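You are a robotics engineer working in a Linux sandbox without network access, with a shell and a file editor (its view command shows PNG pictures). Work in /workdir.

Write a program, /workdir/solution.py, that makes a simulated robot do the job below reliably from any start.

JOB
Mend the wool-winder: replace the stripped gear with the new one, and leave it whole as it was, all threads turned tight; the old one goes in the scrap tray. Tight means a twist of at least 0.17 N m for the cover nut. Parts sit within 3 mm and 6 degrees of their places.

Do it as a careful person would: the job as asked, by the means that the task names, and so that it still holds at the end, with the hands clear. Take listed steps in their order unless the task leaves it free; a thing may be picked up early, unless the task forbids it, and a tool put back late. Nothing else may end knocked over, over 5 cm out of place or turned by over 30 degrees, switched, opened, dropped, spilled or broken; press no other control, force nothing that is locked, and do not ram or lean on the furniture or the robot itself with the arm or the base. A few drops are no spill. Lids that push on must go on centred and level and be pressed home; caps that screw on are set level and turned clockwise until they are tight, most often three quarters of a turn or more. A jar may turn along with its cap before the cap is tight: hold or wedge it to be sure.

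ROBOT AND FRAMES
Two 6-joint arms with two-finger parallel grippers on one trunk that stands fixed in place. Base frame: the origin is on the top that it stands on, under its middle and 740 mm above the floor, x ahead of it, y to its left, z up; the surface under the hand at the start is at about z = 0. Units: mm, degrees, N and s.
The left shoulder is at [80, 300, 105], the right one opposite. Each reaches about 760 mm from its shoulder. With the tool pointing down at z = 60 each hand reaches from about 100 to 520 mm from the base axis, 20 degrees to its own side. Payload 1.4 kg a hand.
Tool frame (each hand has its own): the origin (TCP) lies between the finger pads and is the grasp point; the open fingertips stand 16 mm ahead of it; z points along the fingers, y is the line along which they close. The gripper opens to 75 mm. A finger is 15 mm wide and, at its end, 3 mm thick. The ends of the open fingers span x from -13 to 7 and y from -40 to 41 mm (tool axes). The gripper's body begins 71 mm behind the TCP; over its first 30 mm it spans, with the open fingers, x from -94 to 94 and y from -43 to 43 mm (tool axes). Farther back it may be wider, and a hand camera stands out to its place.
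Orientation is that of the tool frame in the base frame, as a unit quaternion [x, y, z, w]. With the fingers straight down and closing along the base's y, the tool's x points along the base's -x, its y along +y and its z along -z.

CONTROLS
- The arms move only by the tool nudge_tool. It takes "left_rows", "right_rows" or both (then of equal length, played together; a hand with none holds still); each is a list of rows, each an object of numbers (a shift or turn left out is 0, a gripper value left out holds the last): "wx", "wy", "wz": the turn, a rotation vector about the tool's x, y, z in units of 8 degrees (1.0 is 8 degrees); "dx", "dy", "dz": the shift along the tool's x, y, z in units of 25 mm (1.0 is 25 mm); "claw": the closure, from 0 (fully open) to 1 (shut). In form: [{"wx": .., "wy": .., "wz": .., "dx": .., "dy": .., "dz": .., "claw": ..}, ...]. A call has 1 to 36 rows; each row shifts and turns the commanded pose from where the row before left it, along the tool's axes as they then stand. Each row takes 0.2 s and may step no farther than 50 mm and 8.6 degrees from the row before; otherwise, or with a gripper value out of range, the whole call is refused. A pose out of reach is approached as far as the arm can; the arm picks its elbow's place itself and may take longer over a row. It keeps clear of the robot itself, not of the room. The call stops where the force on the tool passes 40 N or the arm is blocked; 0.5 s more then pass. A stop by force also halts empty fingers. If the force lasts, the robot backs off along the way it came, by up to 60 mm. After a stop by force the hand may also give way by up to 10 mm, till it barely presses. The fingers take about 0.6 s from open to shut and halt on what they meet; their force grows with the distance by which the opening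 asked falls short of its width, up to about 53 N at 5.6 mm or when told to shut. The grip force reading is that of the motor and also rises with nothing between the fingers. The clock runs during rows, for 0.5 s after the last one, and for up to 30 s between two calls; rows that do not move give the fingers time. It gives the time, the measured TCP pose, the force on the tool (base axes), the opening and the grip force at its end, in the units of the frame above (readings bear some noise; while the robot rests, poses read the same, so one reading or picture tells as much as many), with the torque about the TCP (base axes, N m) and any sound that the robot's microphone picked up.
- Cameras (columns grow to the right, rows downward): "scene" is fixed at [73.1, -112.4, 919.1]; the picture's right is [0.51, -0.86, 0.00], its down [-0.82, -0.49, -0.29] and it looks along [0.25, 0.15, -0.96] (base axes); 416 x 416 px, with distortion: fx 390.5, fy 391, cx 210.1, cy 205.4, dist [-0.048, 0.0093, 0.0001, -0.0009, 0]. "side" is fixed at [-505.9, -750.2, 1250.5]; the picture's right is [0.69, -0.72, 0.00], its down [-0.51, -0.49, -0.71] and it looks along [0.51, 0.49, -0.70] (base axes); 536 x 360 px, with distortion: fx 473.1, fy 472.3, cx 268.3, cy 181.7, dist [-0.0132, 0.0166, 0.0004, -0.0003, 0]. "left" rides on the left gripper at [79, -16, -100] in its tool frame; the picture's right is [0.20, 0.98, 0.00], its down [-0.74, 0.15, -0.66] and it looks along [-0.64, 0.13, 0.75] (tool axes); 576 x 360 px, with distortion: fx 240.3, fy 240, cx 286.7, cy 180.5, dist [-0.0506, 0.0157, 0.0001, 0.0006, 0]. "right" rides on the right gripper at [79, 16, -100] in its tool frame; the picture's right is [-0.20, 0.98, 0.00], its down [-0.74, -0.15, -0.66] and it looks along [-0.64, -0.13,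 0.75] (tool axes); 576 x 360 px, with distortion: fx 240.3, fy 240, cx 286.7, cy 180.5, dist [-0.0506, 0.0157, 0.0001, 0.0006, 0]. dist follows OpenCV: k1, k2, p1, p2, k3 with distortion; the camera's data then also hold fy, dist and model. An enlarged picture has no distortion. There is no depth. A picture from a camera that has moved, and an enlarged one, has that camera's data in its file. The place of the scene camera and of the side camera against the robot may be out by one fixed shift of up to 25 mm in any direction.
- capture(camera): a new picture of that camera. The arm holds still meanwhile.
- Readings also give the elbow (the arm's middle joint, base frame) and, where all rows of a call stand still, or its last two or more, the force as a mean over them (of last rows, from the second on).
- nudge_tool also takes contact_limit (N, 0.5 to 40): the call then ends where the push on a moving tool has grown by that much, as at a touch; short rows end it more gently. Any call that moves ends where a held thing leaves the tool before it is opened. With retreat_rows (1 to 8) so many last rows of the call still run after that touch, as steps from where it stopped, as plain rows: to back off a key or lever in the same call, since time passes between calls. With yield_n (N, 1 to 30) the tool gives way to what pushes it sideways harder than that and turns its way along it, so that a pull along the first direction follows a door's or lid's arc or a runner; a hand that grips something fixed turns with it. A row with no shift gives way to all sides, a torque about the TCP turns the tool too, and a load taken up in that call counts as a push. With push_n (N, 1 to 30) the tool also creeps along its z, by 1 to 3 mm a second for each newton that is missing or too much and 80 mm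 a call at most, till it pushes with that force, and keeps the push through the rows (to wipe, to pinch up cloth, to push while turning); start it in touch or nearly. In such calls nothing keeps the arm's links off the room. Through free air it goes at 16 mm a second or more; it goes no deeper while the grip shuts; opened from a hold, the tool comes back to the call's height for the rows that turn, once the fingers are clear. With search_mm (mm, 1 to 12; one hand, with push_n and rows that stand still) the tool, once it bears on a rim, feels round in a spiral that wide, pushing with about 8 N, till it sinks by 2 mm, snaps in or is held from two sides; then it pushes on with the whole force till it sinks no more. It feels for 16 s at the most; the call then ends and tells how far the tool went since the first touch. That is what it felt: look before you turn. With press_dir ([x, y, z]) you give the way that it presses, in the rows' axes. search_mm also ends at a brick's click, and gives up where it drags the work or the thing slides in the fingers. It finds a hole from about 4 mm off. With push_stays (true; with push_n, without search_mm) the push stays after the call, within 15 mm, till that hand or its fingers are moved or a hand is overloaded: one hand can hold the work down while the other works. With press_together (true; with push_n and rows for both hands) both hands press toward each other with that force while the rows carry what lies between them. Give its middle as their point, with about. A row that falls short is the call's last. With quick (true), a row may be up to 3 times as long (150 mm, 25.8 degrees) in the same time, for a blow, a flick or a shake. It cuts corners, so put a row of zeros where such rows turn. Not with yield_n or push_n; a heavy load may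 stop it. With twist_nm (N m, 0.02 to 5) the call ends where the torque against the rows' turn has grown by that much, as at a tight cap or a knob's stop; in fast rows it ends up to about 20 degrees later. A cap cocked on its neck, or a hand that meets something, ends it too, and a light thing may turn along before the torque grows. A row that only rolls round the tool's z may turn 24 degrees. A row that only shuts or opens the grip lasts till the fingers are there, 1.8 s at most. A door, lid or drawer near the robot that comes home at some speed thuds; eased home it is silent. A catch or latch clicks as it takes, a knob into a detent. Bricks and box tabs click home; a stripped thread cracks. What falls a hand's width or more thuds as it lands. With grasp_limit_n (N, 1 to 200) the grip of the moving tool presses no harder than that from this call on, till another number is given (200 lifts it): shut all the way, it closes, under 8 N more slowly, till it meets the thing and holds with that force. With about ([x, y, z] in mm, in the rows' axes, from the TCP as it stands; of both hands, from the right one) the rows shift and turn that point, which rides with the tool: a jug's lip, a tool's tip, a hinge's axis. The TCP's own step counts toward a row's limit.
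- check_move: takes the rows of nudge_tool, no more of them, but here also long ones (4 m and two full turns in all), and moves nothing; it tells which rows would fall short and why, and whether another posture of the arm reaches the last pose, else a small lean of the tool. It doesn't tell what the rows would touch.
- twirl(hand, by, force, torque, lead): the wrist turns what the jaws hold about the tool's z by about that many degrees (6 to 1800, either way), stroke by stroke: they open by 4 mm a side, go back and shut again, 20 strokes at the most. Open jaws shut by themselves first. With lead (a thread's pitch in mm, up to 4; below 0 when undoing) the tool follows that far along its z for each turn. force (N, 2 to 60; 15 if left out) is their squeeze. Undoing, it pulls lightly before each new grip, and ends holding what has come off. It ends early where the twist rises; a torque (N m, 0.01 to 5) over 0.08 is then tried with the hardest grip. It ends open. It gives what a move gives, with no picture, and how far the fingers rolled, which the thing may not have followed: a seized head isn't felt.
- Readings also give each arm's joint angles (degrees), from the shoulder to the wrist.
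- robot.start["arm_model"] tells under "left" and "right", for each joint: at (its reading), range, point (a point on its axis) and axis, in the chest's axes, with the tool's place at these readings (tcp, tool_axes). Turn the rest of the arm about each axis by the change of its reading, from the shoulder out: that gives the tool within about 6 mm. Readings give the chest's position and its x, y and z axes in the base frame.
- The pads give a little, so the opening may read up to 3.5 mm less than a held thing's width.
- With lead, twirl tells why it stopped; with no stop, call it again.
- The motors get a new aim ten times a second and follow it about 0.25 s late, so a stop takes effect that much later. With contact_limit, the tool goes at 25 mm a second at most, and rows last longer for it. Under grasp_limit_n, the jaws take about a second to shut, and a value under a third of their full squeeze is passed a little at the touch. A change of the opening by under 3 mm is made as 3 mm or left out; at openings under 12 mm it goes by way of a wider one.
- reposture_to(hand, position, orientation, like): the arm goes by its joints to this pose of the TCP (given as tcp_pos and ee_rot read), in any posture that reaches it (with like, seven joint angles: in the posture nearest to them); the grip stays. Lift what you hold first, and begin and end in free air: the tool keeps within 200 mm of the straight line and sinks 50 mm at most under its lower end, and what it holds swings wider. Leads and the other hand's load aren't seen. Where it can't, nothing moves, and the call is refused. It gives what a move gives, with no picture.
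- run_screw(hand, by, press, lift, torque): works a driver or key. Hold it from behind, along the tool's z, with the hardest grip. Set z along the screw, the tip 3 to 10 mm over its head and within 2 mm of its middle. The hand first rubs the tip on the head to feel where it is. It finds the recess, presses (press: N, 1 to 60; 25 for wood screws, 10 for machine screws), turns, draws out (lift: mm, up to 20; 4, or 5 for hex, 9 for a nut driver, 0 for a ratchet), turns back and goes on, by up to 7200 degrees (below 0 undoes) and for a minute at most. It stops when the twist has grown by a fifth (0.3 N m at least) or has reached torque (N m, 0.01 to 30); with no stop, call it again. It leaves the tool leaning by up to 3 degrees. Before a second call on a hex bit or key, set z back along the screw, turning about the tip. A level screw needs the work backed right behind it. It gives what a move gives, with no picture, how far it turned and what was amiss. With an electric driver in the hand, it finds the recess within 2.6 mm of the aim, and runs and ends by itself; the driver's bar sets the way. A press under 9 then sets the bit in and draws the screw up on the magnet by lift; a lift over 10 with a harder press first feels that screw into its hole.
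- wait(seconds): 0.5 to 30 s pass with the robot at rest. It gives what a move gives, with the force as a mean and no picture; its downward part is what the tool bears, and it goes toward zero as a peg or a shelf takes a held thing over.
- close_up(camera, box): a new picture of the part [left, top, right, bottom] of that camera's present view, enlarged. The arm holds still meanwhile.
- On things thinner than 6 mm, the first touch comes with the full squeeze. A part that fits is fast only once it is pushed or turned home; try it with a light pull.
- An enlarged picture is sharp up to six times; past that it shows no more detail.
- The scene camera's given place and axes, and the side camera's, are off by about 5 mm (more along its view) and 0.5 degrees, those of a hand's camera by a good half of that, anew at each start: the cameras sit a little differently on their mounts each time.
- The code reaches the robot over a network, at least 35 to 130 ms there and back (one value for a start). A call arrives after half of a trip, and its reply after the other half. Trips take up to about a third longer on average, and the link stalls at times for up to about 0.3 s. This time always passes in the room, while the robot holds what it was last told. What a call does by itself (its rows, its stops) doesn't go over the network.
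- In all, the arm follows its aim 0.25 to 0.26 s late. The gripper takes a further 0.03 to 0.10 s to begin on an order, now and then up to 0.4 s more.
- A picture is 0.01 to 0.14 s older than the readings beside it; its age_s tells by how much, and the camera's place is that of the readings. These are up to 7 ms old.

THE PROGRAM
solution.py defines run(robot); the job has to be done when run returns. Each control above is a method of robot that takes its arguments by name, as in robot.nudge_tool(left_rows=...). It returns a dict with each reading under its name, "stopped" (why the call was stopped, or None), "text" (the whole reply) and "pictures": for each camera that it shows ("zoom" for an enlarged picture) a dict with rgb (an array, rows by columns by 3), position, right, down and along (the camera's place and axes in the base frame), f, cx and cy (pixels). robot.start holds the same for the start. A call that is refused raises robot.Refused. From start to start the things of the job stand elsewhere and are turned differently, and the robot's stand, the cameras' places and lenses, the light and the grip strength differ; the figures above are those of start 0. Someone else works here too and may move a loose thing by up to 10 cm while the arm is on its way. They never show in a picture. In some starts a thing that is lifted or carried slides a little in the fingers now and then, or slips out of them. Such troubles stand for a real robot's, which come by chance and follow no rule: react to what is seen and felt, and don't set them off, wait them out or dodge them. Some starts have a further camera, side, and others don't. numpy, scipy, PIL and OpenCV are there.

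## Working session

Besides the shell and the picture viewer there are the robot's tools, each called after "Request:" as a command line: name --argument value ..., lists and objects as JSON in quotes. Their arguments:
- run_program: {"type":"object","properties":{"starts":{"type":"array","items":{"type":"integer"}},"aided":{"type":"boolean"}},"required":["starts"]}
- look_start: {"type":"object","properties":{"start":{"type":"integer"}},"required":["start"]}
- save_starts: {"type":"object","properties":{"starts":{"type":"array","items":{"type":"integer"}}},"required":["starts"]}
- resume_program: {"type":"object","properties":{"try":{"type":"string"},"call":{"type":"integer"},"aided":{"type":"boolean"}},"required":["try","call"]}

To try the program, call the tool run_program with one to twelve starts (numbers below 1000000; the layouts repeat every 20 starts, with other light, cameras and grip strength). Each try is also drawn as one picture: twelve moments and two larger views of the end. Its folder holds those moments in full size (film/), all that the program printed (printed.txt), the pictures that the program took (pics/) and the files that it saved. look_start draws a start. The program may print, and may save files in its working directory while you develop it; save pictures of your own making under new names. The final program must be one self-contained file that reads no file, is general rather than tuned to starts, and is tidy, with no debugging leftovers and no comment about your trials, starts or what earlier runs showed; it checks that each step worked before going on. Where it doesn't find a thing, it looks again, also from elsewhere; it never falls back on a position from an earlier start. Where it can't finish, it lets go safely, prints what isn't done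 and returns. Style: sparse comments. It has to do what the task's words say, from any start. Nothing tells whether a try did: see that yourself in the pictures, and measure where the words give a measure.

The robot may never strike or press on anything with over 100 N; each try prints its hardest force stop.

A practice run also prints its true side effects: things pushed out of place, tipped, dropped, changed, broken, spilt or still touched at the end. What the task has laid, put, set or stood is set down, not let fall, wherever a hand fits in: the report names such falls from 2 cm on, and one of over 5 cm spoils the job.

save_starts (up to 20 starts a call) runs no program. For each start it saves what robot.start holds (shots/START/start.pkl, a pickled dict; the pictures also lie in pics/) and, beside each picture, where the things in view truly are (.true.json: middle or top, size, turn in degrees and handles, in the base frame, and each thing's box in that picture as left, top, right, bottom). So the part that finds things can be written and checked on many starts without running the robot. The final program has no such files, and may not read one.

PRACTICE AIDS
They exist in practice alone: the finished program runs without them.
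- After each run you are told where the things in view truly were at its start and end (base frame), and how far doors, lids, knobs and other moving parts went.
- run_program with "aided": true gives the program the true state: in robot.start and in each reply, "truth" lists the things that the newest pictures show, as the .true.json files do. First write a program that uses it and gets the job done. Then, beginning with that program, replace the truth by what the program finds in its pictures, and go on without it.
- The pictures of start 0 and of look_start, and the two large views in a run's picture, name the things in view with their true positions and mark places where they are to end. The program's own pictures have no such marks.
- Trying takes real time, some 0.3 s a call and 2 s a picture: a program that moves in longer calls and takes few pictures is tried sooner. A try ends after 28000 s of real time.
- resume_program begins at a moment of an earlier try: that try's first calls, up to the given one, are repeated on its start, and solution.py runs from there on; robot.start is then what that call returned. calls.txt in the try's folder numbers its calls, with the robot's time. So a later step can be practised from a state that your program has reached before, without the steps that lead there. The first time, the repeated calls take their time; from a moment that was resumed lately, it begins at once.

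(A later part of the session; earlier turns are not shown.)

```bash
cd /workdir; cat src/b_shapes* src/d_fit* src/d_marks*
```

```text
# ---------------------------------------------------------------- solids
# edges() gives rows of: point, tangent, outward normal, 1 on the outline (0.5 if vague), edge number.

def planes_of(points):
    return np.unique(np.round(ConvexHull(points).equations, 4), axis=0)


def skin_of(solids, spacing=5.0):
    """Points spread over the hulls of the solids."""
    found = []
    for solid in solids:
        for a, b, c in solid.points[ConvexHull(solid.points).simplices]:
            n = int(max(norm(b - a), norm(c - a), norm(c - b)) / spacing) + 1
            u, v = np.nonzero(np.add.outer(range(n + 1), range(n + 1)) <= n)
            found.append(a + np.outer(u / n, b - a) + np.outer(v / n, c - a))
    points = np.vstack(found)
    points = points[np.argsort(-points[:, 2], kind='stable')]
    return points[np.unique(np.round(points / spacing * 1.3), axis=0, return_index=True)[1]]


def gap_to(hulls, points):
    """The least distance of the points from convex solids, each given by its planes."""
    return min((points @ planes[:, :3].T + planes[:, 3]).max(1).min(initial=99.0) for planes in hulls)


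def edge_rows(P, tangent, out, outline, number):
    n = len(P)
    return np.c_[P, np.broadcast_to(tangent, (n, 3)), np.broadcast_to(out, (n, 3)),
                 np.broadcast_to(outline, n), np.full(n, number)]


class Hull:
    """A convex solid. Its outline counts, save along its lowest face, where it is cut from a larger one."""

    def __init__(self, points, look=None):
        self.points, self.look = np.array(points, float), look
        self.pieces = [planes_of(self.points)]

    def edges(self, eye, step):
        hull, rows = ConvexHull(self.points), [np.zeros((0, 11))]
        facing = hull.equations[:, :3] @ eye + hull.equations[:, 3] > 0
        for face in np.flatnonzero(facing):
            for k, other in enumerate(hull.neighbors[face]):
                i, j = np.sort(np.delete(hull.simplices[face], k))
                a, b = self.points[i], self.points[j]
                cut = max(a[2], b[2]) == self.points[:, 2].min()
                count = 0 if facing[other] or cut else int(np.ceil(norm(b - a) / step))
                share = (np.arange(count)[:, None] + 0.5) / max(count, 1)
                rows.append(edge_rows(a + share * (b - a), unit(b - a),
                                      unit(hull.equations[face, :3] + hull.equations[other, :3]), 1, 50 * i + j))
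        return np.vstack(rows)


class Block(Hull):
    """A box. The sides of a shiny one mirror what is near, so only the edges of its top count."""

    def __init__(self, low, high, look, rounding=0.0, shiny=False):
        self.low, self.high = np.array(low, float), np.array(high, float)
        self.rounding, self.shiny = rounding, shiny
        super().__init__([(x, y, z) for x in (low[0], high[0]) for y in (low[1], high[1])
                          for z in (low[2], high[2])], look)

    def edges(self, eye, step):
        middle, half = (self.low + self.high) / 2, (self.high - self.low) / 2 - self.rounding
        axes, rows = np.eye(3), [np.zeros((0, 11))]
        for number, (a, i, j) in enumerate((a, i, j) for a in range(3) for i in (-1, 1) for j in (-1, 1)):
            n1, n2 = i * axes[(a + 1) % 3], j * axes[(a + 2) % 3]
            start = middle + (n1 + n2) * half
            facing = int(n1 @ (eye - start) > self.rounding) + int(n2 @ (eye - start) > self.rounding)
            count = int(2 * (half[a] - 0.5) / step)
            if facing and count and (not self.shiny or (n1 + n2)[2] > 0):
                out = unit(n1 + n2)
                if facing == 1:
                    across = unit(np.cross(axes[a], eye - start))
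                    out = across * np.sign(across @ out)
                along = ((np.arange(count) + 0.5) * 2 / count - 1) * (half[a] - 0.5)
                P = start + self.rounding * out + along[:, None] * axes[a]
                rows.append(edge_rows(P, axes[a], (n1 + n2) * (1, 1, 0) if self.shiny and facing == 2 else out,
                                      1 if facing == 1 else 0.5 * self.shiny, number))
        return np.vstack(rows)


class Lathe:
    """A turned solid; its profile of (radius, height) runs from the foot up."""

    def __init__(self, profile, look, at=(0, 0), creases=True):
        self.look, self.at, self.creases = look, np.array([at[0], at[1], 0.0]), creases
        self.profile = np.array([(0, profile[0][1])] + list(profile) + [(0, profile[-1][1])], float)
        a = np.arange(20) * np.pi / 10
        rings = [np.c_[r * np.cos(a), r * np.sin(a), np.full(20, z)] + self.at for r, z in profile]
        self.points = np.vstack(rings)
        self.pieces = [planes_of(np.vstack(pair)) for pair in zip(rings, rings[1:])
                       if pair[1][0, 2] > pair[0][0, 2]]

    def edges(self, eye, step):
        eye = eye - self.at
        run = unit(np.diff(self.profile, axis=0))
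        normals = np.c_[run[:, 1], -run[:, 0]]
        rows, up = [np.zeros((0, 11))], np.array([0, 0, 1.0])
        for i in range(1, len(self.profile) - 1):
            r, z = self.profile[i]
            a = np.linspace(0, 2 * np.pi, max(12, int(2 * np.pi * r / step)), endpoint=False)
            radial = np.c_[np.cos(a), np.sin(a), 0 * a]
            P = r * radial + z * up
            n1, n2 = (n[0] * radial + n[1] * up for n in normals[i - 1:i + 1])
            sight = unit(eye - P)
            f1, f2 = (n1 * sight).sum(1), (n2 * sight).sum(1)
            convex = run[i - 1, 0] * run[i, 1] - run[i - 1, 1] * run[i, 0] > 0
            outline = ((f1 > 0) != (f2 > 0)) & convex
            keep = outline | ((np.minimum(f1, f2) > 0.15) & (run[i - 1] @ run[i] < 0.85) & self.creases)
            rows.append(edge_rows(P[keep] + self.at, np.cross(up, radial[keep]), unit(n1 + n2)[keep],
                                  outline[keep], i))
            (r2, z2), (nr, nz) = self.profile[i + 1], normals[i]
            count = int((z2 - z) / step)
            cosine = (r - nz * (eye[2] - z) / nr) / max(norm(eye[:2]), 1e-6) if count > 0 else 2
            if abs(cosine) < 1:
                share = (np.arange(count)[:, None] + 0.5) / count
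                for side in (-1, 1):
                    a = np.arctan2(eye[1], eye[0]) + side * np.arccos(cosine)
                    radial = np.array([np.cos(a), np.sin(a), 0])
                    low, high = r * radial + z * up, r2 * radial + z2 * up
                    rows.append(edge_rows(low + share * (high - low) + self.at, unit(high - low),
                                          nr * radial + nz * up, 1, 100 + i))
        return np.vstack(rows)


class Teeth(Lathe):
    """A toothed disc with one tooth toward +x."""

    def __init__(self, count, root, tip, height, look):
        super().__init__([(tip, 0), (tip, height)], look)
        a = (np.arange(count)[:, None] + (-0.3, -0.12, 0.12, 0.3)).ravel() * 2 * np.pi / count
        self.corners = np.c_[np.cos(a), np.sin(a), 0 * a] * np.tile((root, tip, tip, root), count)[:, None]

    def edges(self, eye, step):
        following, up = np.roll(self.corners, -1, 0), np.array([0, 0, 1.0])
        P, along = (self.corners + following) / 2, unit(following - self.corners)
        out = np.cross(along, up)
        facing, near = (out * (eye - P)).sum(1) > 0, unit(P) @ unit(eye * (1, 1, 0))
        foot = facing & (near > 0.7)
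        return np.vstack([edge_rows(P + self.profile[-1, 1] * up, along, out, ~facing & (near < 0), 0),
                          edge_rows(P[foot], along[foot], out[foot], 1, 1)])


def prism(sides, profile, look):
    a = np.arange(sides) * 2 * np.pi / sides
    return Hull(np.vstack([np.c_[r * np.cos(a), r * np.sin(a), np.full(sides, z)] for r, z in profile]), look)


def hidden(solid, eye, points, margin):
    """Which points lie behind the solid, grown by the margin, as seen from the eye."""
    result = np.zeros(len(points), bool)
    for planes in solid.pieces:
        at_eye = planes[:, :3] @ eye + planes[:, 3] - margin
        slope = (points - eye) @ planes[:, :3].T
        t = -at_eye / np.where(np.abs(slope) < 1e-9, 1e-9, slope)
        enter = np.where(slope < -1e-9, t, 0).max(1)
        leave = np.where(slope >= -1e-9, t, 1).min(1)
        result |= np.maximum(enter, 0) < np.minimum(leave, 1)
    return result


# ---------------------------------------------------------------- pictures

class View:
    def __init__(self, picture):
        self.rgb = np.asarray(picture['rgb'])
        self.f, self.cx, self.cy = picture['f'], picture['cx'], picture['cy']
        self.fy = picture.get('fy', self.f)
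        self.dist = np.array(picture.get('dist', np.zeros(5)), float)
        axes = np.c_[picture['right'], picture['down'], picture['along']]
        self.T = frame(picture['position'], Rotation.from_matrix(axes).as_matrix())
        self.size = np.array(self.rgb.shape[1::-1])
        self.smooth = cv2.GaussianBlur(self.rgb.astype(np.float32), (0, 0), 0.7)

    def project(self, P):
        z = np.maximum(P[..., 2], 1.0)
        x, y = P[..., 0] / z, P[..., 1] / z
        k1, k2, p1, p2, k3 = self.dist
        r = np.minimum(x * x + y * y, 4.0)
        g = 1 + r * (k1 + r * (k2 + r * k3))
        return np.stack([self.cx + self.f * (x * g + 2 * p1 * x * y + p2 * (r + 2 * x * x)),
                         self.cy + self.fy * (y * g + p1 * (r + 2 * y * y) + 2 * p2 * x * y)], -1)

    def rays(self, uv):
        K = np.array([[self.f, 0, self.cx], [0, self.fy, self.cy], [0, 0, 1]])
        xy = cv2.undistortPoints(np.array(uv, float).reshape(-1, 1, 2), K, self.dist)[:, 0]
        return np.c_[xy, np.ones(len(xy))]

    def inside(self, uv, margin=0):
        return ((uv >= margin) & (uv <= self.size - 1 - margin)).all(-1)

    def sample(self, uv):
        uv = uv.astype(np.float32)
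        return cv2.remap(self.smooth, uv[..., 0], uv[..., 1], cv2.INTER_LINEAR, borderMode=cv2.BORDER_REPLICATE)


def likeness(look, rgb):
    """How far a colour is that of a material, from 0 to 1."""
    r, g, b = (rgb[..., i] + 8.0 for i in range(3))
    if look == 'blue':
        return ramp(b / g, 0.9, 1.1) * ramp(b / r, 1.15, 1.45)
    if look == 'green':
        return ramp(g / r, 1.05, 1.2) * ramp(g / b, 1.03, 1.15)
    if look == 'red':
        return ramp(r / g, 1.5, 2.2) * ramp((r + 2 * b) / g, 3.1, 3.6)
    if look == 'orange':
        return ramp(r / g, 1.3, 1.55) * ramp(g / b, 1.15, 1.4) * ramp(r, 80, 120)
    if look == 'yellow':
        return ramp(g / b, 1.5, 2.0) * ramp(r / g, 1.0, 1.15) * ramp(r / g, 1.9, 1.6)
    if look == 'cream':
        return ramp(r / b, 1.03, 1.15) * ramp(r / g, 0.85, 0.97) * ramp(r / g, 1.4, 1.25) * ramp(g, 50, 90)
    if look == 'wood':
        return ramp(r / b, 1.25, 1.5) * ramp(r / g, 1.05, 1.15) * ramp(r / g, 1.9, 1.6)
    if look == 'white':
        return ramp(r / g, 0.8, 0.93) * ramp(r / b, 1.6, 1.35) * ramp(r / b, 0.75, 0.9) * ramp(g, 70, 120)
    if look == 'dark':
        return ramp(np.maximum(np.maximum(r, g), b), 190, 140) * (1 - likeness('green', rgb) * ramp(g, 40, 70))
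    if look == 'black':
        return ramp(np.maximum(np.maximum(r, g), b), 120, 60)
    return ramp(np.maximum(np.maximum(r, g), b) / np.minimum(np.minimum(r, g), b), 1.6, 1.25)


def visible_edges(view, T, solids, screens, spacing=5.0):
    """Edge points that the view shows. solids: (solid, pose in the body); screens: (solid, pose in the camera)."""
    pixel = norm(put(T, np.mean([put(S, s.points).mean(0) for s, S in solids], 0))) / view.f
    everything = [(s, T @ S) for s, S in solids] + list(screens)
    found = [np.zeros((0, 12))]
    for k, (solid, S) in enumerate(solids):
        if solid.look is None:
            continue
        rows = solid.edges(inv(T @ S)[:3, 3], spacing * pixel)
        P = put(T @ S, rows[:, :3])
        keep = view.inside(view.project(P), 4) & (P[:, 2] > 20)
        rows, P = rows[keep], P[keep]
        for j, (other, O) in enumerate(everything):
            back = inv(O)
            if j == k and len(solid.pieces) == 1:
                continue
            if j < len(solids):
                margin, near = (-0.15, 0.0) if j == k else (0.2 + pixel, 2.0 + 3 * pixel)
            else:
                margin, near = 1.0 + 2 * pixel, 0.0
            keep = ~hidden(other, back[:3, 3], put(back, P - near * unit(P)), margin)
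            rows, P = rows[keep], P[keep]
        found.append(np.c_[put(S, rows[:, :3]), rows[:, 3:6] @ S[:3, :3].T, rows[:, 6:9] @ S[:3, :3].T,
                           rows[:, 9:], np.full(len(rows), k)])
    return np.vstack(found)


class Probe:
    """The edges that a picture shows near those of a model: up to three candidates for each model point."""

    def __init__(self, view, T, rows, looks, reach):
        self.view, self.rows = view, rows
        P = put(T, rows[:, :3])
        self.uv = view.project(P)
        along = unit(view.project(P + 0.1 * rows[:, 3:6] @ T[:3, :3].T) - self.uv)
        self.normal = np.c_[along[:, 1], -along[:, 0]]
        outward = view.project(P + 0.1 * rows[:, 6:9] @ T[:3, :3].T) - self.uv
        self.normal *= np.where((self.normal * outward).sum(1) < 0, -1, 1)[:, None]
        self.pixel = P[:, 2] / view.f
        half = int(np.clip(reach / np.median(self.pixel), 3, 60)) + 3
        steps = np.arange(-2 * half, 2 * half + 1) / 2
        line = self.uv[:, None] + steps[:, None] * self.normal[:, None]
        colour = sum(view.sample(line + shift * along[:, None]) for shift in (-1.5, 0, 1.5)) / 3
        slope = norm(colour[:, 2:] - colour[:, :-2], axis=2)[:, 3:-3]
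        inner, outer = colour[:, :-8], colour[:, 8:]
        contrast = slope / (0.25 * (inner + outer).mean(2) + 25)
        fitting = np.zeros_like(slope)
        for look in set(looks):
            mine = looks == look
            a, b = likeness(look, inner[mine]), likeness(look, outer[mine])
            fitting[mine] = np.where(rows[mine, 9:10] > 0, a * (1 - 0.8 * b), 0.3 * a * b)
        score = ramp(contrast, 0.03, 0.2) * (0.05 + fitting) * view.inside(line[:, 4:-4], 2)
        before, here, after = slope[:, :-2], slope[:, 1:-1], slope[:, 2:]
        score = np.where((here > before) & (here >= after), score[:, 1:-1], 0)
        offset = steps[5:-5] + 0.25 * np.clip((before - after) / np.minimum(before - 2 * here + after, -1e-6), -1, 1)
        best = np.argsort(-score, axis=1)[:, :3]
        self.score, self.offset = np.take_along_axis(score, best, 1), np.take_along_axis(offset, best, 1)

    def shift(self, T):
        return ((self.view.project(put(T, self.rows[:, :3])) - self.uv) * self.normal).sum(1)

    def weigh(self, T, spread):
        """Each point's distance from its likeliest edges, the trust in them and its spread, all in pixels."""
        sigma = np.maximum(np.hypot(spread, 0.5 * (self.rows[:, 9] == 0.5)) / self.pixel, 0.6)
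        gaps = self.offset - self.shift(T)[:, None]
        weights = self.score * np.exp(-0.5 * (gaps / sigma[:, None]) ** 2)
        total = weights.sum(1)
        return (weights * gaps).sum(1) / (total + 1e-9), total / (total + 0.1), sigma


class Fit:
    """The pose, in the camera's frame, at which a body's edges meet those in the views.

    The guess is trusted by sigma (mm, degrees), in the body's axes and about the given centre.
    """

    def __init__(self, views, solids, guess, sigma, screens=(), centre=(0, 0, 0), reaches=(8, 3, 1.2)):
        looks = np.array([str(s.look) for s, _ in solids])
        pivot, prior = frame(centre), np.diag(1 / np.array(sigma, float) ** 2)
        self.x, self.T, self.info, self.probes = np.zeros(6), guess, prior, []

        def pose(x):
            return guess @ pivot @ twist(x) @ inv(pivot)

        for reach in reaches:
            self.probes = []
            for view in views:
                rows = visible_edges(view, self.T, solids, screens)
                if len(rows) > 3:
                    self.probes.append(Probe(view, self.T, rows, looks[rows[:, 11].astype(int)], reach))
            for spread in reach * np.geomspace(0.6, 0.17, 7):
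                self.info, pull = prior.copy(), -prior @ self.x
                nudged = [pose(self.x + 0.01 * e) for e in np.eye(6)]
                for probe in self.probes:
                    gap, trust, sigma_px = probe.weigh(self.T, spread)
                    J = (np.array([probe.shift(T) for T in nudged]).T - probe.shift(self.T)[:, None]) / 0.01
                    weighted = J.T * (0.3 * trust / sigma_px ** 2)
                    self.info += weighted @ J
                    pull += weighted @ gap
                self.x += np.linalg.solve(self.info, pull)
                self.T = pose(self.x)
        self.trust = np.concatenate([[]] + [p.weigh(self.T, 0.3)[1] for p in self.probes])
        rows = np.vstack([np.zeros((0, 12))] + [p.rows for p in self.probes])
        self.outline, self.solid = rows[:, 9] > 0, rows[:, 11]
        self.count = int(self.outline.sum())
        self.match = min(self.match_of(self.outline), self.match_of(np.abs(rows[:, 3]) < 0.99))

    def match_of(self, chosen):
        chosen = chosen & self.outline
        return float(self.trust[chosen].sum() / (chosen.sum() + 3))


def outline(half_x, half_y, z, count=40):
    a = np.linspace(0, 2 * np.pi, count, endpoint=False)
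    round_ = np.c_[np.cos(a), np.sin(a)]
    return np.c_[round_ / np.abs(round_).max(1)[:, None] * (half_x, half_y), np.full(count, z)]


def ring(radius, z, count=12):
    a = np.linspace(0, 2 * np.pi, count, endpoint=False)
    return np.c_[radius * np.cos(a), radius * np.sin(a), np.full(count, z)]


def search(view, camera, marks, z, middle, span, yaws, step, screens=()):
    """The level pose at which the colours best match the marks, (look, wanted or not, points), and how well."""
    back, maps = inv(camera), {look: likeness(look, view.smooth) for look, _, _ in marks}
    for (solid, T), look in product(screens, maps):
        P = put(T, solid.points)
        if solid.look in (None, look) and P[:, 2].min() > 5:
            cv2.fillConvexPoly(maps[look], cv2.convexHull(np.int32(np.clip(view.project(P), -9999, 9999))), 0.3)

    def best(middle, span, yaws, step):
        x, y = (np.arange(-(s // step), s // step + 1) * step + m for m, s in zip(middle, span))
        spots = np.c_[np.repeat(x, len(y)), np.tile(y, len(x)), np.full(len(x) * len(y), z)]
        scores = np.ones((len(yaws), len(spots)))
        for score, yaw in zip(scores, yaws):
            for look, wanted, points in marks:
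                uv = view.project(put(back, spots)[:, None] + points @ (back[:3, :3] @ turn((0, 0, yaw))).T)
                u, v = np.moveaxis(np.clip(np.round(uv), 0, view.size - 1).astype(int), 2, 0)
                score *= np.where(view.inside(uv), np.abs(maps[look][v, u] - (not wanted)), 0.4).mean(1)
        i, j = np.unravel_index(scores.argmax(), scores.shape)
        near = (scores > 0.97 * scores[i, j]) & (norm(spots - spots[j], axis=1) < 3 * step)
        near &= np.abs(np.array(yaws) - yaws[i])[:, None] < 20
        return spots[np.nonzero(near)[1]].mean(0), np.array(yaws)[np.nonzero(near)[0]].mean(), scores[i, j]

    spot, yaw, _ = best(middle, span, yaws, step)
    fine = yaw + np.linspace(-1, 1, 9) * (yaws[1] - yaws[0]) if len(yaws) > 1 else yaws
    spot, yaw, score = best(spot[:2], (1.5 * step, 1.5 * step), fine, step / 3)
    return flat(*spot, yaw), float(score)


MARKS = {
    'board': [('green', True, outline(362, 132, 0, 80)), ('green', False, outline(378, 148, 0, 80))],
    'base': [('blue', True, outline(122, 34, 20)), ('green', False, outline(126, 39, 16)),
             ('blue', False, outline(138, 51, 12))],
    'winder': [('red', True, ring(20, 56) + (DRIVE_X, 0, 0))],
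    'tray': [('orange', True, np.vstack([outline(45, 37, 18, 24), ring(20, 4)])),
             ('orange', False, outline(58, 50, 18, 24))],
    'new gear': [('white', True, np.vstack([ring(12, 8), ring(8, 8)])), ('white', False, ring(25, 5)),
                 ('green', True, ring(27, 0))],
}
```

```bash
cd /workdir; cat src/e_arm* exp/harness.py exp/dbg.py exp/full.py build.sh show.sh
```

```text
# ---------------------------------------------------------------- arms

JOINTS = [0, 1, 3, 4, 5, 6]
STIFFNESS = np.array([375, 375, 375, 22, 15, 15])


def spin(axis, point, degrees):
    R = cv2.Rodrigues(axis * np.radians(degrees))[0]
    return frame(point - R @ point, R)


def downward(p, yaw):
    """The tool pointing down; at yaw 0 it closes along y and its camera is toward -x."""
    return frame(p, turn((0, 0, yaw)) @ np.diag([-1.0, 1, -1]))


def tool_yaw(T):
    return yaw_of(T @ downward((0, 0, 0), 0))


class Chain:
    def __init__(self, model, chest):
        self.axes = unit(np.array(model['axis'], float)[JOINTS])
        self.points = np.array(model['point'], float)[JOINTS] + chest
        self.home, self.limits = np.array(model['at'], float)[JOINTS], np.array(model['range'], float)[JOINTS]
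        self.tool = frame(np.array(model['tcp']) + chest, Rotation.from_matrix(np.array(model['tool_axes']).T).as_matrix())

    def forward(self, q):
        T, axes, points = np.eye(4), [], []
        for axis, point, angle in zip(self.axes, self.points, q - self.home):
            axes.append(T[:3, :3] @ axis)
            points.append(T[:3, :3] @ point + T[:3, 3])
            T = T @ spin(axis, point, angle)
        return T @ self.tool, np.array(axes), np.array(points)

    def solve(self, target, seed=None):
        """The joint angles for a pose, whatever their limits; None if it is out of reach."""
        if seed is None:
            reach = target[:2, 3] - self.points[0, :2]
            azimuth = np.degrees(np.arctan2(reach[1], reach[0]))
            roll = wrap(np.degrees(np.arctan2(-target[0, 1], target[1, 1])) - azimuth)
            seed = self.home + [azimuth * self.axes[0, 2], 0, 10, -10, 0, roll * np.sign(self.axes[5, 2])]
        q = np.array(seed, float)
        for _ in range(25):
            T, axes, points = self.forward(q)
            error = np.r_[target[:3, 3] - T[:3, 3], 150 * cv2.Rodrigues(target[:3, :3] @ T[:3, :3].T)[0][:, 0]]
            if norm(error) < 0.1:
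                return q
            J = np.c_[np.cross(axes, T[:3, 3] - points), 150 * axes].T
            step = np.degrees(np.linalg.solve(J.T @ J + 20 * np.eye(6), J.T @ error))
            q += step * min(1, 25 / np.abs(step).max())
        return None

    def slack(self, q):
        return float(np.minimum(q - self.limits[:, 0], self.limits[:, 1] - q).min())

    def bent(self, read, q, errors):
        """Where the tool is when it reads so. errors: 6 joint offsets, 3 sags, the tilt and height of the foot."""
        _, axes, points = self.forward(q)
        angles = errors[:6].copy()
        angles[1:4] += errors[6:9] * norm((points[5] - points[1:4])[:, :2], axis=1) / 300
        T = frame(points[0] + (0, 0, errors[11]), turn((errors[9], errors[10], 0))) @ frame(-points[0])
        for axis, point, angle in zip(axes, points, angles):
            T = T @ spin(axis, point, angle)
        return T @ read


class Belief:
    """A Kalman filter over both arms' errors, their cameras' seats and the winder's place on the board."""

    ARM = np.array([0.4, 0.6, 0.6, 1.8, 1.8, 1.8, 0.6, 0.6, 0.6, 0.3, 0.3, 2.0])
    SEAT = np.array([0.25, 0.2, 0.5, 0.3, 0.3, 0.3])
    NOISE = np.array([0.4, 0.4, 0.25, 0.08, 0.08, 0.1])

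    def __init__(self):
        self.x = np.zeros(39)
        self.P = np.diag(np.r_[self.ARM, self.SEAT, self.ARM, self.SEAT, 50, 50, 10] ** 2)
        self.play = {'left': np.zeros(3), 'right': np.zeros(3)}

    def winder(self, x=None):
        x = self.x if x is None else x
        return flat(x[36], x[37], 0, x[38])

    def loosen(self, mm, degrees):
        self.P[36:, 36:] += np.diag([mm, mm, degrees]) ** 2

    def set_winder(self, T):
        self.x[36:] = T[0, 3], T[1, 3], yaw_of(T)
        self.loosen(30, 10)

    def tool(self, arm, read, q, x=None):
        x = self.x if x is None else x
        return frame(self.play[arm.name]) @ arm.chain.bent(read, q, x[arm.slot:arm.slot + 12])

    def seat(self, arm, x=None):
        x = self.x if x is None else x
        return twist(x[arm.slot + 12:arm.slot + 18]) @ arm.camera_seat

    def update(self, arm, fit, centre):
        """Take in a sighting of the winder. What stays unexplained counts as play, till the next one."""
        pivot = frame(centre)
        self.play[arm.name] = np.zeros(3)

        def miss(x):
            seen = self.tool(arm, arm.read, arm.q, x) @ self.seat(arm, x) @ fit.T
            return untwist(inv(self.winder(x) @ pivot) @ seen @ pivot)

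        joints = np.arange(arm.slot, arm.slot + 6)
        self.P[joints, joints] += 0.015 ** 2
        gap = miss(self.x)
        H = np.array([miss(self.x + 0.01 * e) - gap for e in np.eye(39)]).T / 0.01
        noise = 2 * inv(fit.info) + np.diag(self.NOISE ** 2)
        if gap @ np.linalg.solve(H @ self.P @ H.T + noise, gap) > 40:
            self.loosen(10, 5)
        S = H @ self.P @ H.T + noise
        if gap @ np.linalg.solve(S, gap) > 40:
            S += 10 * noise
        gain = self.P @ H.T @ inv(S)
        self.x -= gain @ gap
        self.P -= gain @ S @ gain.T
        self.play[arm.name] = -self.winder()[:3, :3] @ (self.NOISE ** 2 * np.linalg.solve(noise, miss(self.x)))[:3]
        say('   winder', arm.name, '%.2f' % fit.match, fit.count, gap, 'play', self.play[arm.name], brief(self.winder()))



# ================= development harness (not part of the final program)
import pickle, time, sys, os, types
np.set_printoptions(precision=2, suppress=True, linewidth=200)
OUT = open('dev.txt', 'a') if not globals().get('OFFLINE') else sys.stdout
def say(*a):
    print(*a, file=OUT); OUT.flush()
class Logged:
    def __init__(s, robot, n=0):
        s.r, s.n, s.log, s.truth, s.start, s.Refused, s.t = robot, n, [], {}, robot.start, robot.Refused, 0
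        s.keep('start', {}, robot.start, 0)
    def keep(s, name, kw, rep, dt):
        for t in rep.get('truth') or []: s.truth[t['name']] = t
        r = dict(rep); s.t = r.get('time_s', s.t)
        r['pictures'] = {c: {k: v for k, v in p.items() if k != 'rgb'} for c, p in (rep.get('pictures') or {}).items()}
        with open('log.pkl', 'ab') as f: pickle.dump(dict(n=s.n, name=name, kw=kw, rep=r, dt=dt), f)
        s.last = rep
    def __getattr__(s, name):
        def call(**kw):
            t = time.time(); rep = getattr(s.r, name)(**kw); s.n += 1
            s.keep(name, kw, rep, time.time() - t)
            if name == 'nudge_tool' and 'out of reach' in rep['text']: say('      [%d] %s' % (s.n, rep['text'][rep['text'].find('out of reach') + 47:][:200].split(chr(10))[0]))
            if rep.get('stopped') or rep.get('heard'): say('      [%d] %s heard=%s' % (s.n, (rep.get('stopped') or '')[:110], rep.get('heard')))
            return rep
        return call
def _register():
    m = types.ModuleType('sol_dev'); sys.modules['sol_dev'] = m
    for k, v in list(globals().items()):
        if isinstance(v, type) and v.__module__ in (__name__, 'sol_dev', 'builtins') and k[0].isupper() and v.__name__ == k:
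            v.__module__ = 'sol_dev'; setattr(m, k, v)
def checkpoint(job, tag=''):
    _register()
    class P(pickle.Pickler):
        def persistent_id(s, o): return 'robot' if isinstance(o, Logged) else None
    with open('ck_%04d.pkl' % job.robot.n, 'wb') as f: P(f).dump(job)
    say('== checkpoint', job.robot.n, tag, 't=%.0f' % job.robot.t)
def restore(run, n, robot):
    _register()
    class U(pickle.Unpickler):
        def persistent_load(s, p): return robot
    return U(open('/workdir/runs/%s/ck_%04d.pkl' % (run, n), 'rb')).load()
def tell(job, *names, cam='left'):
    r = job.robot.capture(camera=cam)
    for t in r.get('truth') or []:
        if any(n in t['name'] for n in names): say('      truth', t['name'], t.get('centre'), t['yaw'], t.get('tilt'), t.get('foot_top_z'))
def brief(T): return '(%.1f %.1f %.1f yaw %.1f tilt %.1f)' % (*T[:3, 3], yaw_of(T @ downward((0, 0, 0), 0)) if T[2, 2] < 0 else yaw_of(T), min(tilt_of(T), 180 - tilt_of(T)))
def record(arm, aim):
    with open('stiff.pkl', 'ab') as f: pickle.dump((arm.name, arm.reading_for(aim, arm.q)[1], arm.q, arm.force, arm.torque), f)
def resumed(robot, run, n):
    job = restore(run, n, Logged(robot, n))
    start = pickle.load(open('/workdir/shots/%d/start.pkl' % (int(run.split('start')[1].split('_')[0]) % 20), 'rb'))
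    fresh = Job(types.SimpleNamespace(start=start))
    for k, v in vars(fresh).items():
        if not hasattr(job, k): setattr(job, k, v)
    if not hasattr(job.belief, 'play'): job.belief.play = fresh.belief.play
    for a, b in zip(job.arms, fresh.arms):
        for k, v in vars(b).items():
            if not hasattr(a, k): setattr(a, k, v)
    for a, b in zip(job.parts, fresh.parts):
        vars(a).update({k: v for k, v in vars(b).items() if k not in ('holder', 'T')})
        if run < '011' and a.holder == 'winder': a.T = a.seat
    return job
def keep_fit(job, arm, part, fit):
    if globals().get('OFFLINE'): return
    with open('fits.pkl', 'ab') as f:
        pickle.dump(dict(n=job.robot.n, name=part.name, holder=getattr(part.holder, 'name', part.holder), T=fit.T, guess=inv(arm.camera()) @ job.pose_of(part), views=len(fit.probes), camera=arm.camera(),
             tools=[(a.pose(), a.width) for a in job.arms], poses=[job.pose_of(p) for p in job.parts], index=job.parts.index(part), match=fit.match,
             dots=[(p.view.project(put(fit.T, p.rows[:, :3])), p.weigh(fit.T, 0.3)[1]) for p in fit.probes]), f)

def stage(job, f, *a, tries=3):
    import traceback
    for k in range(tries):
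        say('=====', f.__name__, *[getattr(x, 'name', '') for x in a], 'n', job.robot.n, 't %.0f' % job.robot.t, time.strftime('%H:%M:%S'))
        try:
            f(*a); checkpoint(job, f.__name__); return True
        except Setback as e:
            say('SETBACK', e); tell(job, ''); checkpoint(job, 'setback')
            for arm in job.arms:
                if arm.held and arm.width < arm.held.width - 5: job.assign(arm.held, None)
                if arm.held: arm.go(raised(arm.pose(), 20), 3); job.set_down(arm, job.parking(arm))
                else: arm.jaws(min(75, arm.width + 15)); arm.go(raised(arm.pose(), 25), 5)
    raise RuntimeError('gave up')
import pickle, glob, sys, time
from PIL import Image
for f in sorted(glob.glob('/workdir/src/[a-z]_*.py')): exec(compile(open(f).read(), f, 'exec'))
np.set_printoptions(precision=2, suppress=True, linewidth=170)
def show(fit, k=0, scale=2.0, crop=True):
    p = fit.probes[k]; v = p.view
    im = cv2.resize(v.rgb, None, fx=scale, fy=scale, interpolation=cv2.INTER_CUBIC)
    uv = (v.project(put(fit.T, p.rows[:, :3])) + .5) * scale - .5
    t = p.weigh(fit.T, 0.3)[1]
    for q, w in zip(uv, t):
        cv2.circle(im, tuple(np.int32(q * 16)), 16, (255, 255, 0) if w > .5 else (255, 0, 255), -1, cv2.LINE_AA, 4)
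    if crop:
        lo = np.maximum(uv.min(0) - 25, 0).astype(int); hi = (uv.max(0) + 25).astype(int)
        im = im[lo[1]:hi[1], lo[0]:hi[0]]
    return im
def wire(im, v, T, solid, scale, col=(0, 255, 255)):
    uv = (v.project(put(T, solid.points)) + .5) * scale - .5
    cv2.polylines(im, [cv2.convexHull(np.int32(uv * 16))], True, col, 1, cv2.LINE_AA, 4)
def sheet(ims, out='/workdir/pics/m.png', width=1900):
    x = y = h = 0; pos = []
    for im in ims:
        if x + im.shape[1] > width and x: x = 0; y += h; h = 0
        pos.append((x, y)); x += im.shape[1] + 2; h = max(h, im.shape[0] + 2)
    W = Image.new('RGB', (max(p[0] + im.shape[1] for p, im in zip(pos, ims)), y + h))
    for p, im in zip(pos, ims): W.paste(Image.fromarray(np.ascontiguousarray(im)), p)
    W.save(out)
def shots(run, h='left'):
    """groups of pictures at one hand pose: (index, reading, [views], truth)"""
    L = pickle.load(open(f'/workdir/runs/{run}/log.pkl', 'rb')); out = []; last = None; fresh = True
    for i, l in enumerate(L):
        r = l['rep']
        if h + '_tcp_pos' in r: last = r; fresh = True
        if l['kw'].get('camera') == h:
            if fresh: out.append((i, last, [], r.get('truth'))); fresh = False
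            out[-1][2].append(View(list(r['pictures'].values())[0]))
    return out
def tool_of(r, h='left'): return frame(r[h + '_tcp_pos'], Rotation.from_quat(r[h + '_ee_rot']).as_matrix())
OFFLINE = True
os_ = __import__('os')
exec(compile(open('/workdir/exp/harness.py').read(), 'harness', 'exec'))
def load_log(run):
    L = []
    with open(f'/workdir/runs/{run}/log.pkl', 'rb') as f:
        while True:
            try: L.append(pickle.load(f))
            except EOFError: break
    files = sorted(glob.glob(f'/workdir/runs/{run}/pics/*.png'), key=lambda f: int(f.split('/')[-1].split('_')[0]))
    todo = [l for l in L[1:] if l['rep']['pictures']]
    later = [f for f in files if not f.split('/')[-1].startswith('000_')]
    if not 0 <= len(later) - len(todo) <= 1: print('pictures', len(later), 'calls', len(todo))
    for l, f in zip(todo, later[-len(todo):] if len(later) > len(todo) else later): l['file'] = f
    return L
def with_rgb(run, l):
    for c, p in l['rep'].get('pictures', {}).items():
        if 'rgb' not in p: p['rgb'] = np.array(Image.open(l.get('file') or '/workdir/runs/%s/pics/000_%s.png' % (run, c)).convert('RGB'))
    return l['rep']
class Replay:
    """gives the logged replies in order"""
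    Refused = RuntimeError
    def __init__(s, run, n=0):
        s.run, s.L, s.n, s.t = run, {l['n']: l for l in load_log(run)}, n, 0
        s.start = with_rgb(run, s.L[0]) if 0 in s.L else None
    def __getattr__(s, name):
        def call(**kw):
            s.n += 1; l = s.L[s.n]; assert l['name'] == name, (s.n, l['name'], name)
            s.last = with_rgb(s.run, l); return s.last
        return call
def replay(run, n): return restore(run, n, Replay(run, n))
import json
def truths(s):
    def things(f):
        j = json.load(open(f)); return j if isinstance(j, list) else j['things']
    return {t['name']: t for f in sorted(glob.glob(f'/workdir/shots/{s}/pics/*.true.json')) for t in things(f) if 'centre' in t and t['centre'][2] > 0}
def true_job(s, robot=None):
    st = pickle.load(open(f'/workdir/shots/{s}/start.pkl', 'rb')); T = truths(s)
    job = Job(robot or types.SimpleNamespace(start=st)); P = lambda n, z: flat(*T[n]['centre'][:2], z, T[n]['yaw'])
    job.belief.set_winder(P('winder base', 0)); job.board = P('project board', 6); job.tray.T = P('scrap tray', 6); job.new.T = P('new gear', 6)
    return job
def rectify(view, T, z, centre, half, scale=10, gain=1.0, circles=()):
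    """top view of the plane z of the body whose pose in the camera is T"""
    n = int(2 * half * scale); g = (np.arange(n) + .5) / scale - half
    X, Y = np.meshgrid(centre[0] + g, centre[1] - g)
    uv = view.project(put(T, np.stack([X, Y, 0 * X + z], -1))).astype(np.float32)
    im = cv2.remap(view.rgb, uv[..., 0], uv[..., 1], cv2.INTER_CUBIC)
    im = (255 * (im / 255.) ** (1 / gain)).astype(np.uint8)
    for r in circles: cv2.circle(im, (n * 8 - 8, n * 8 - 8), int(r * scale * 16), (255, 0, 255), 1, cv2.LINE_AA, 4)
    return im
def sightings(run, ns, extra=None):
    """for checkpoints followed by sight_winder: (fit, views at that pose)"""
    out = []
    for n in ns:
        job = replay(run, n); arm = job.left; L = job.robot.L; views = []; k = n + 1
        while k in L and L[k]['name'] in ('capture', 'close_up'):
            views.append(View(list(with_rgb(run, L[k])['pictures'].values())[0])); k += 1
        arm.read = views[0].T @ inv(arm.mount)
        out.append((job, views))
    return out

def run(robot):
    job = Job(Logged(robot))
    job.work(job.plan())
#!/bin/bash
# build.sh            -> final solution.py ;  build.sh exp/x.py -> dev build
cd /workdir
if [ -z "$1" ]; then cat src/[a-z]_*.py | grep -Ev '^\s*(say|record|checkpoint|tell|keep_fit)\(' | python3 -c "import sys; print(sys.stdin.read().rstrip())" > solution.py
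else cat src/[a-z]_*.py exp/harness.py "$@" > solution.py; fi
python3 -m py_compile solution.py && rm -rf __pycache__
#!/bin/bash
# show.sh run [grep -v patterns]
R=$(ls -d /workdir/runs/$1* | head -1); tail -n 4 $R/printed.txt
sed 's/stopped in row \([0-9]*\) (\(left\|right\) hand): the force on the tool changed by as much as was asked.*heard/touch \1 heard/; s/ heard=None//; s/  */ /g; s/\[ /[/g' $R/dev.txt | cut -c1-${W:-170}
```

```bash
cd /workdir; ls runs | tail -15; W=190 ./show.sh 014_start22 | grep -n -A60 "===== unscrew" | grep -v "winder tries" | sed -n 1,110p
```

```text
013_start6
013_start7
013_start9
014_start20
014_start21
014_start22
014_start23
014_start24
014_start25
014_start26
014_start27
014_start28
014_start29
014_start34
014_start39
75:===== unscrew cover nut n 149 t 221 08:13:50
76- winder left 0.78 1646 [-1.72 0.62 0.58 0.1 0.09 0.14] play [-0.54 -0.79 -0.15] (308.8 109.1 0.0 yaw -99.7 tilt 0.0)
77- at grasp [-0.29 -0.15 -0.27 -0.03 -0.1 -0.05] [-0.2 -0.2 0.7]
78- turned 240 of 240 rise 0.67 [0.8 0.54 -0.45] [0.8 -1. -2.1] [0.21 0.03 -0.03] 23.6
79- turned 239 of 240 rise 1.33 [0.92 -0.53 -0.07] [-0.4 -0.9 1. ] [0.07 -0.2 0. ] 24.0
80- turned 240 of 240 rise 2.00 [0.85 0.16 -0.45] [-2.1 0.1 -0.4] [0.01 -0.21 0.03] 24.1
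81- turned 239 of 240 rise 2.66 [0.55 0.34 -0.45] [2.5 0.6 -0.1] [0.08 0.07 -0.01] 23.8
82- turned 240 of 240 rise 3.32 [0.44 -0.17 -0.11] [1.8 -1.3 -0.1] [0.08 0.1 -0.08] 24.0
83- turned 239 of 240 rise 3.99 [0.83 -0.54 0.21] [2.2 -1.2 -0.1] [0.04 0.05 -0.04] 24.1
84- turned 240 of 240 rise 4.66 [0.65 0.47 -0.11] [-0.8 0.3 0.2] [0.02 -0.21 -0.02] 23.6
85- turned 240 of 240 rise 5.32 [1. -0.4 0.12] [0.8 -1.3 1.1] [0.14 -0.09 -0.08] 24.0
86- turned 240 of 240 rise 5.99 [0.73 0.07 0.78] [0.6 -1.4 -0.8] [0.02 -0.17 -0.06] 24.0
87- turned 240 of 240 rise 6.65 [0.31 -0.45 0.35] [1.8 1.2 0.1] [0.02 0.02 -0.01] 23.6
88- bear left 7 [2.08 -1.64 2.7 ] [-0.78 -0.67 -0.26] [-1.1 0.5 -0.9] 23.6
89- sight 212 cover nut 0.86 127 [-1.56 0.32 0.29 -0.35 0.28 -15.86] (327.9 212.2 63.6 yaw 119.3 tilt 0.5)
90- sight 214 cover nut 0.84 127 [-0.21 0.12 0.14 -0.08 -0.63 -1.42] (360.2 286.6 24.6 yaw 13.5 tilt 0.4)
91- [216] touch 11
92- lower [-0.38 -0.29 0.27] [0.01 -0.26 -0.26] [0. -0.1 1.5] True
93- sight 219 cover nut 0.75 184 [-0.62 0.19 0.1 0.34 -0.08 0.64] (359.6 285.9 6.4 yaw 14.9 tilt 0.4)
94- truth cover nut [350.0, 286.0, 15.0] 32.0 0 [6.0, 24.0]
95- truth cover nut [285.0, 34.0, 53.0] -100.0 0 [44.0, 62.0]
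96-== checkpoint 220 unscrew t=418
97:===== unscrew cover nut n 220 t 418 08:24:31
98- winder left 0.79 1186 [0.15 -0.75 0.21 0.01 -0.04 0.08] play [0.37 0. -0.07] (309.0 109.3 0.0 yaw -99.8 tilt 0.0)
99- at grasp [0.14 -0.19 -0.36 0.09 0.17 0.16] [0.6 -0.2 -0.6]
100- turned 91 of 92 rise 0.25 [0.72 -0.49 0.14] [2.2 -3.4 -0.2] [0.31 0.17 -0.03] 23.5
101- turned 236 of 236 rise 0.91 [5.32 -0.27 -1.06] [1.7 -1. 0.4] [-0.01 -0.17 -0.06] 24.1
102- turned 236 of 236 rise 1.57 [9.28 1. -0.22] [3.5 0.8 -1.2] [0.03 0.02 -0.03] 24.0
103- turned 235 of 236 rise 2.22 [-4.73 -9.5 -0.24] [0.2 -4.7 -3.1] [-0.01 0.1 -0.06] 24.1
104-SETBACK the fingers have missed the cover nut
105- truth winder base [300.0, 98.0, 52.0] -117.0 0 [6.0, 97.0]
106- truth gear cover [307.0, 111.0, 49.0] -117.0 0 [39.0, 58.0]
107- truth drive gear [324.0, 144.0, 38.0] -117.0 0 [20.0, 56.0]
108- truth new gear [248.0, -284.0, 15.0] 46.0 0 [6.0, 24.0]
109- truth spindle gear [290.0, 77.0, 38.0] -105.0 0 [20.0, 56.0]
110- truth cover nut [350.0, 286.0, 15.0] 32.0 0 [6.0, 24.0]
111- truth cover nut [266.0, 30.0, 55.0] 18.0 0 [46.0, 64.0]
112- truth hand wheel [423.0, 187.0, 25.0] -98.0 0 [6.0, 44.0]
113- truth winding cone [229.0, 287.0, 44.0] -88.0 0 [6.0, 82.0]
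114- truth stripped gear [304.0, 104.0, 29.0] -109.0 0 [20.0, 38.0]
115- truth scrap None 112.0 None None
116- truth project board [317.0, -45.0, 3.0] -91.0 0 [0.0, 6.0]
117- truth scrap tray [196.0, -122.0, 17.0] 112.0 0 [6.0, 28.0]
118- truth winder leaflet [583.0, -78.0, 133.0] -89.0 0 [0.0, 265.0]
119-== checkpoint 258 setback t=502
120:===== unscrew cover nut n 260 t 505 08:29:52
122- winder left 0.77 1009 [6.75 -17.24 1.08 -0.72 -0.19 -16.6 ] play [1.8 -1.93 -0.61] (313.3 96.9 0.0 yaw -116.2 tilt 0.0)
123- winder left 0.79 1205 [0.5 -4. 0.39 -0.11 -0.08 -0.47] play [0.3 -0.14 -0.13] (310.5 97.9 0.0 yaw -116.6 tilt 0.0)
124- at grasp [-0.48 -0.97 -1. 0.08 -0.12 -0.01] [-1. 0.6 -0.9]
125- turned 108 of 108 rise 2.52 [1.12 -0.58 0.17] [0.9 0.1 0.8] [0.05 0. -0.07] 24.0
126- turned 240 of 240 rise 3.19 [3.11 -0.11 -0.09] [2.5 -1.5 1.8] [0.1 0.14 -0.04] 24.0
127- turned 240 of 240 rise 3.85 [7.97 -0.03 -1.4 ] [2.5 -0.1 -1.4] [-0.02 -0.13 -0.04] 24.0
128- turned 234 of 240 rise 4.50 [-13.61 16.83 -0.92] [1.2 1. 2.6] [0.3 0.45 -0.77] 23.5
129-SETBACK the fingers have missed the cover nut
130- truth winder base [212.0, -26.0, 52.0] 58.0 0 [6.0, 97.0]
131- truth gear cover [204.0, -38.0, 49.0] 58.0 0 [39.0, 58.0]
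132- truth drive gear [185.0, -70.0, 38.0] 58.0 0 [20.0, 56.0]
133- truth new gear [248.0, -284.0, 15.0] 46.0 0 [6.0, 24.0]
134- truth spindle gear [224.0, -6.0, 38.0] 70.0 0 [20.0, 56.0]
135- truth cover nut [350.0, 286.0, 15.0] 32.0 0 [6.0, 24.0]
136- truth cover nut [252.0, 39.0, 57.0] 5.0 0 [48.0, 66.0]
137- truth hand wheel [423.0, 187.0, 25.0] -98.0 0 [6.0, 44.0]
138- truth winding cone [229.0, 287.0, 44.0] -88.0 0 [6.0, 82.0]
139- truth stripped gear [208.0, -31.0, 29.0] 66.0 0 [20.0, 38.0]
140- truth scrap None 135.0 None None
141- truth project board [317.0, -45.0, 3.0] -91.0 0 [0.0, 6.0]
142- truth scrap tray [253.0, -151.0, 17.0] 135.0 0 [6.0, 28.0]
143- truth winder leaflet [583.0, -78.0, 133.0] -89.0 0 [0.0, 265.0]
144-== checkpoint 304 setback t=594
145:===== unscrew cover nut n 306 t 598 08:34:30
147-SETBACK the cover nut is not where it was
148- truth winder base [212.0, -26.0, 52.0] 58.0 0 [6.0, 97.0]
149- truth gear cover [204.0, -38.0, 49.0] 58.0 0 [39.0, 58.0]
150- truth drive gear [185.0, -70.0, 38.0] 58.0 0 [20.0, 56.0]
151- truth new gear [248.0, -284.0, 15.0] 46.0 0 [6.0, 24.0]
152- truth spindle gear [224.0, -6.0, 38.0] 70.0 0 [20.0, 56.0]
153- truth cover nut [350.0, 286.0, 15.0] 32.0 0 [6.0, 24.0]
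154- truth cover nut [252.0, 39.0, 57.0] 5.0 0 [48.0, 66.0]
155- truth hand wheel [423.0, 187.0, 25.0] -98.0 0 [6.0, 44.0]
156- truth winding cone [229.0, 287.0, 44.0] -88.0 0 [6.0, 82.0]
157- truth stripped gear [208.0, -31.0, 29.0] 66.0 0 [20.0, 38.0]
158- truth scrap None 135.0 None None
159- truth project board [317.0, -45.0, 3.0] -91.0 0 [0.0, 6.0]
160- truth scrap tray [253.0, -151.0, 17.0] 135.0 0 [6.0, 28.0]
161- truth winder leaflet [583.0, -78.0, 133.0] -89.0 0 [0.0, 265.0]
162-== checkpoint 313 setback t=601
163:===== unscrew cover nut n 316 t 609 08:34:51
165-SETBACK the cover nut is not where it was
166- truth winder base [212.0, -26.0, 52.0] 58.0 0 [6.0, 97.0]
167- truth gear cover [204.0, -38.0, 49.0] 58.0 0 [39.0, 58.0]
168- truth drive gear [185.0, -70.0, 38.0] 58.0 0 [20.0, 56.0]
169- truth new gear [248.0, -284.0, 15.0] 46.0 0 [6.0, 24.0]
170- truth spindle gear [224.0, -6.0, 38.0] 70.0 0 [20.0, 56.0]
171- truth cover nut [350.0, 286.0, 15.0] 32.0 0 [6.0, 24.0]
172- truth cover nut [252.0, 39.0, 57.0] 5.0 0 [48.0, 66.0]
173- truth hand wheel [423.0, 187.0, 25.0] -98.0 0 [6.0, 44.0]
174- truth winding cone [229.0, 287.0, 44.0] -88.0 0 [6.0, 82.0]
175- truth stripped gear [208.0, -31.0, 29.0] 66.0 0 [20.0, 38.0]
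176- truth scrap None 135.0 None None
177- truth project board [317.0, -45.0, 3.0] -91.0 0 [0.0, 6.0]
178- truth scrap tray [253.0, -151.0, 17.0] 135.0 0 [6.0, 28.0]
179- truth winder leaflet [583.0, -78.0, 133.0] -89.0 0 [0.0, 265.0]
180-== checkpoint 323 setback t=611
181:===== unscrew cover nut n 326 t 620 08:35:10
183-SETBACK the cover nut is not where it was
184- truth winder base [212.0, -26.0, 52.0] 58.0 0 [6.0, 97.0]
185- truth gear cover [204.0, -38.0, 49.0] 58.0 0 [39.0, 58.0]
186- truth drive gear [185.0, -70.0, 38.0] 58.0 0 [20.0, 56.0]
187- truth new gear [248.0, -284.0, 15.0] 46.0 0 [6.0, 24.0]
188- truth spindle gear [224.0, -6.0, 38.0] 70.0 0 [20.0, 56.0]
```

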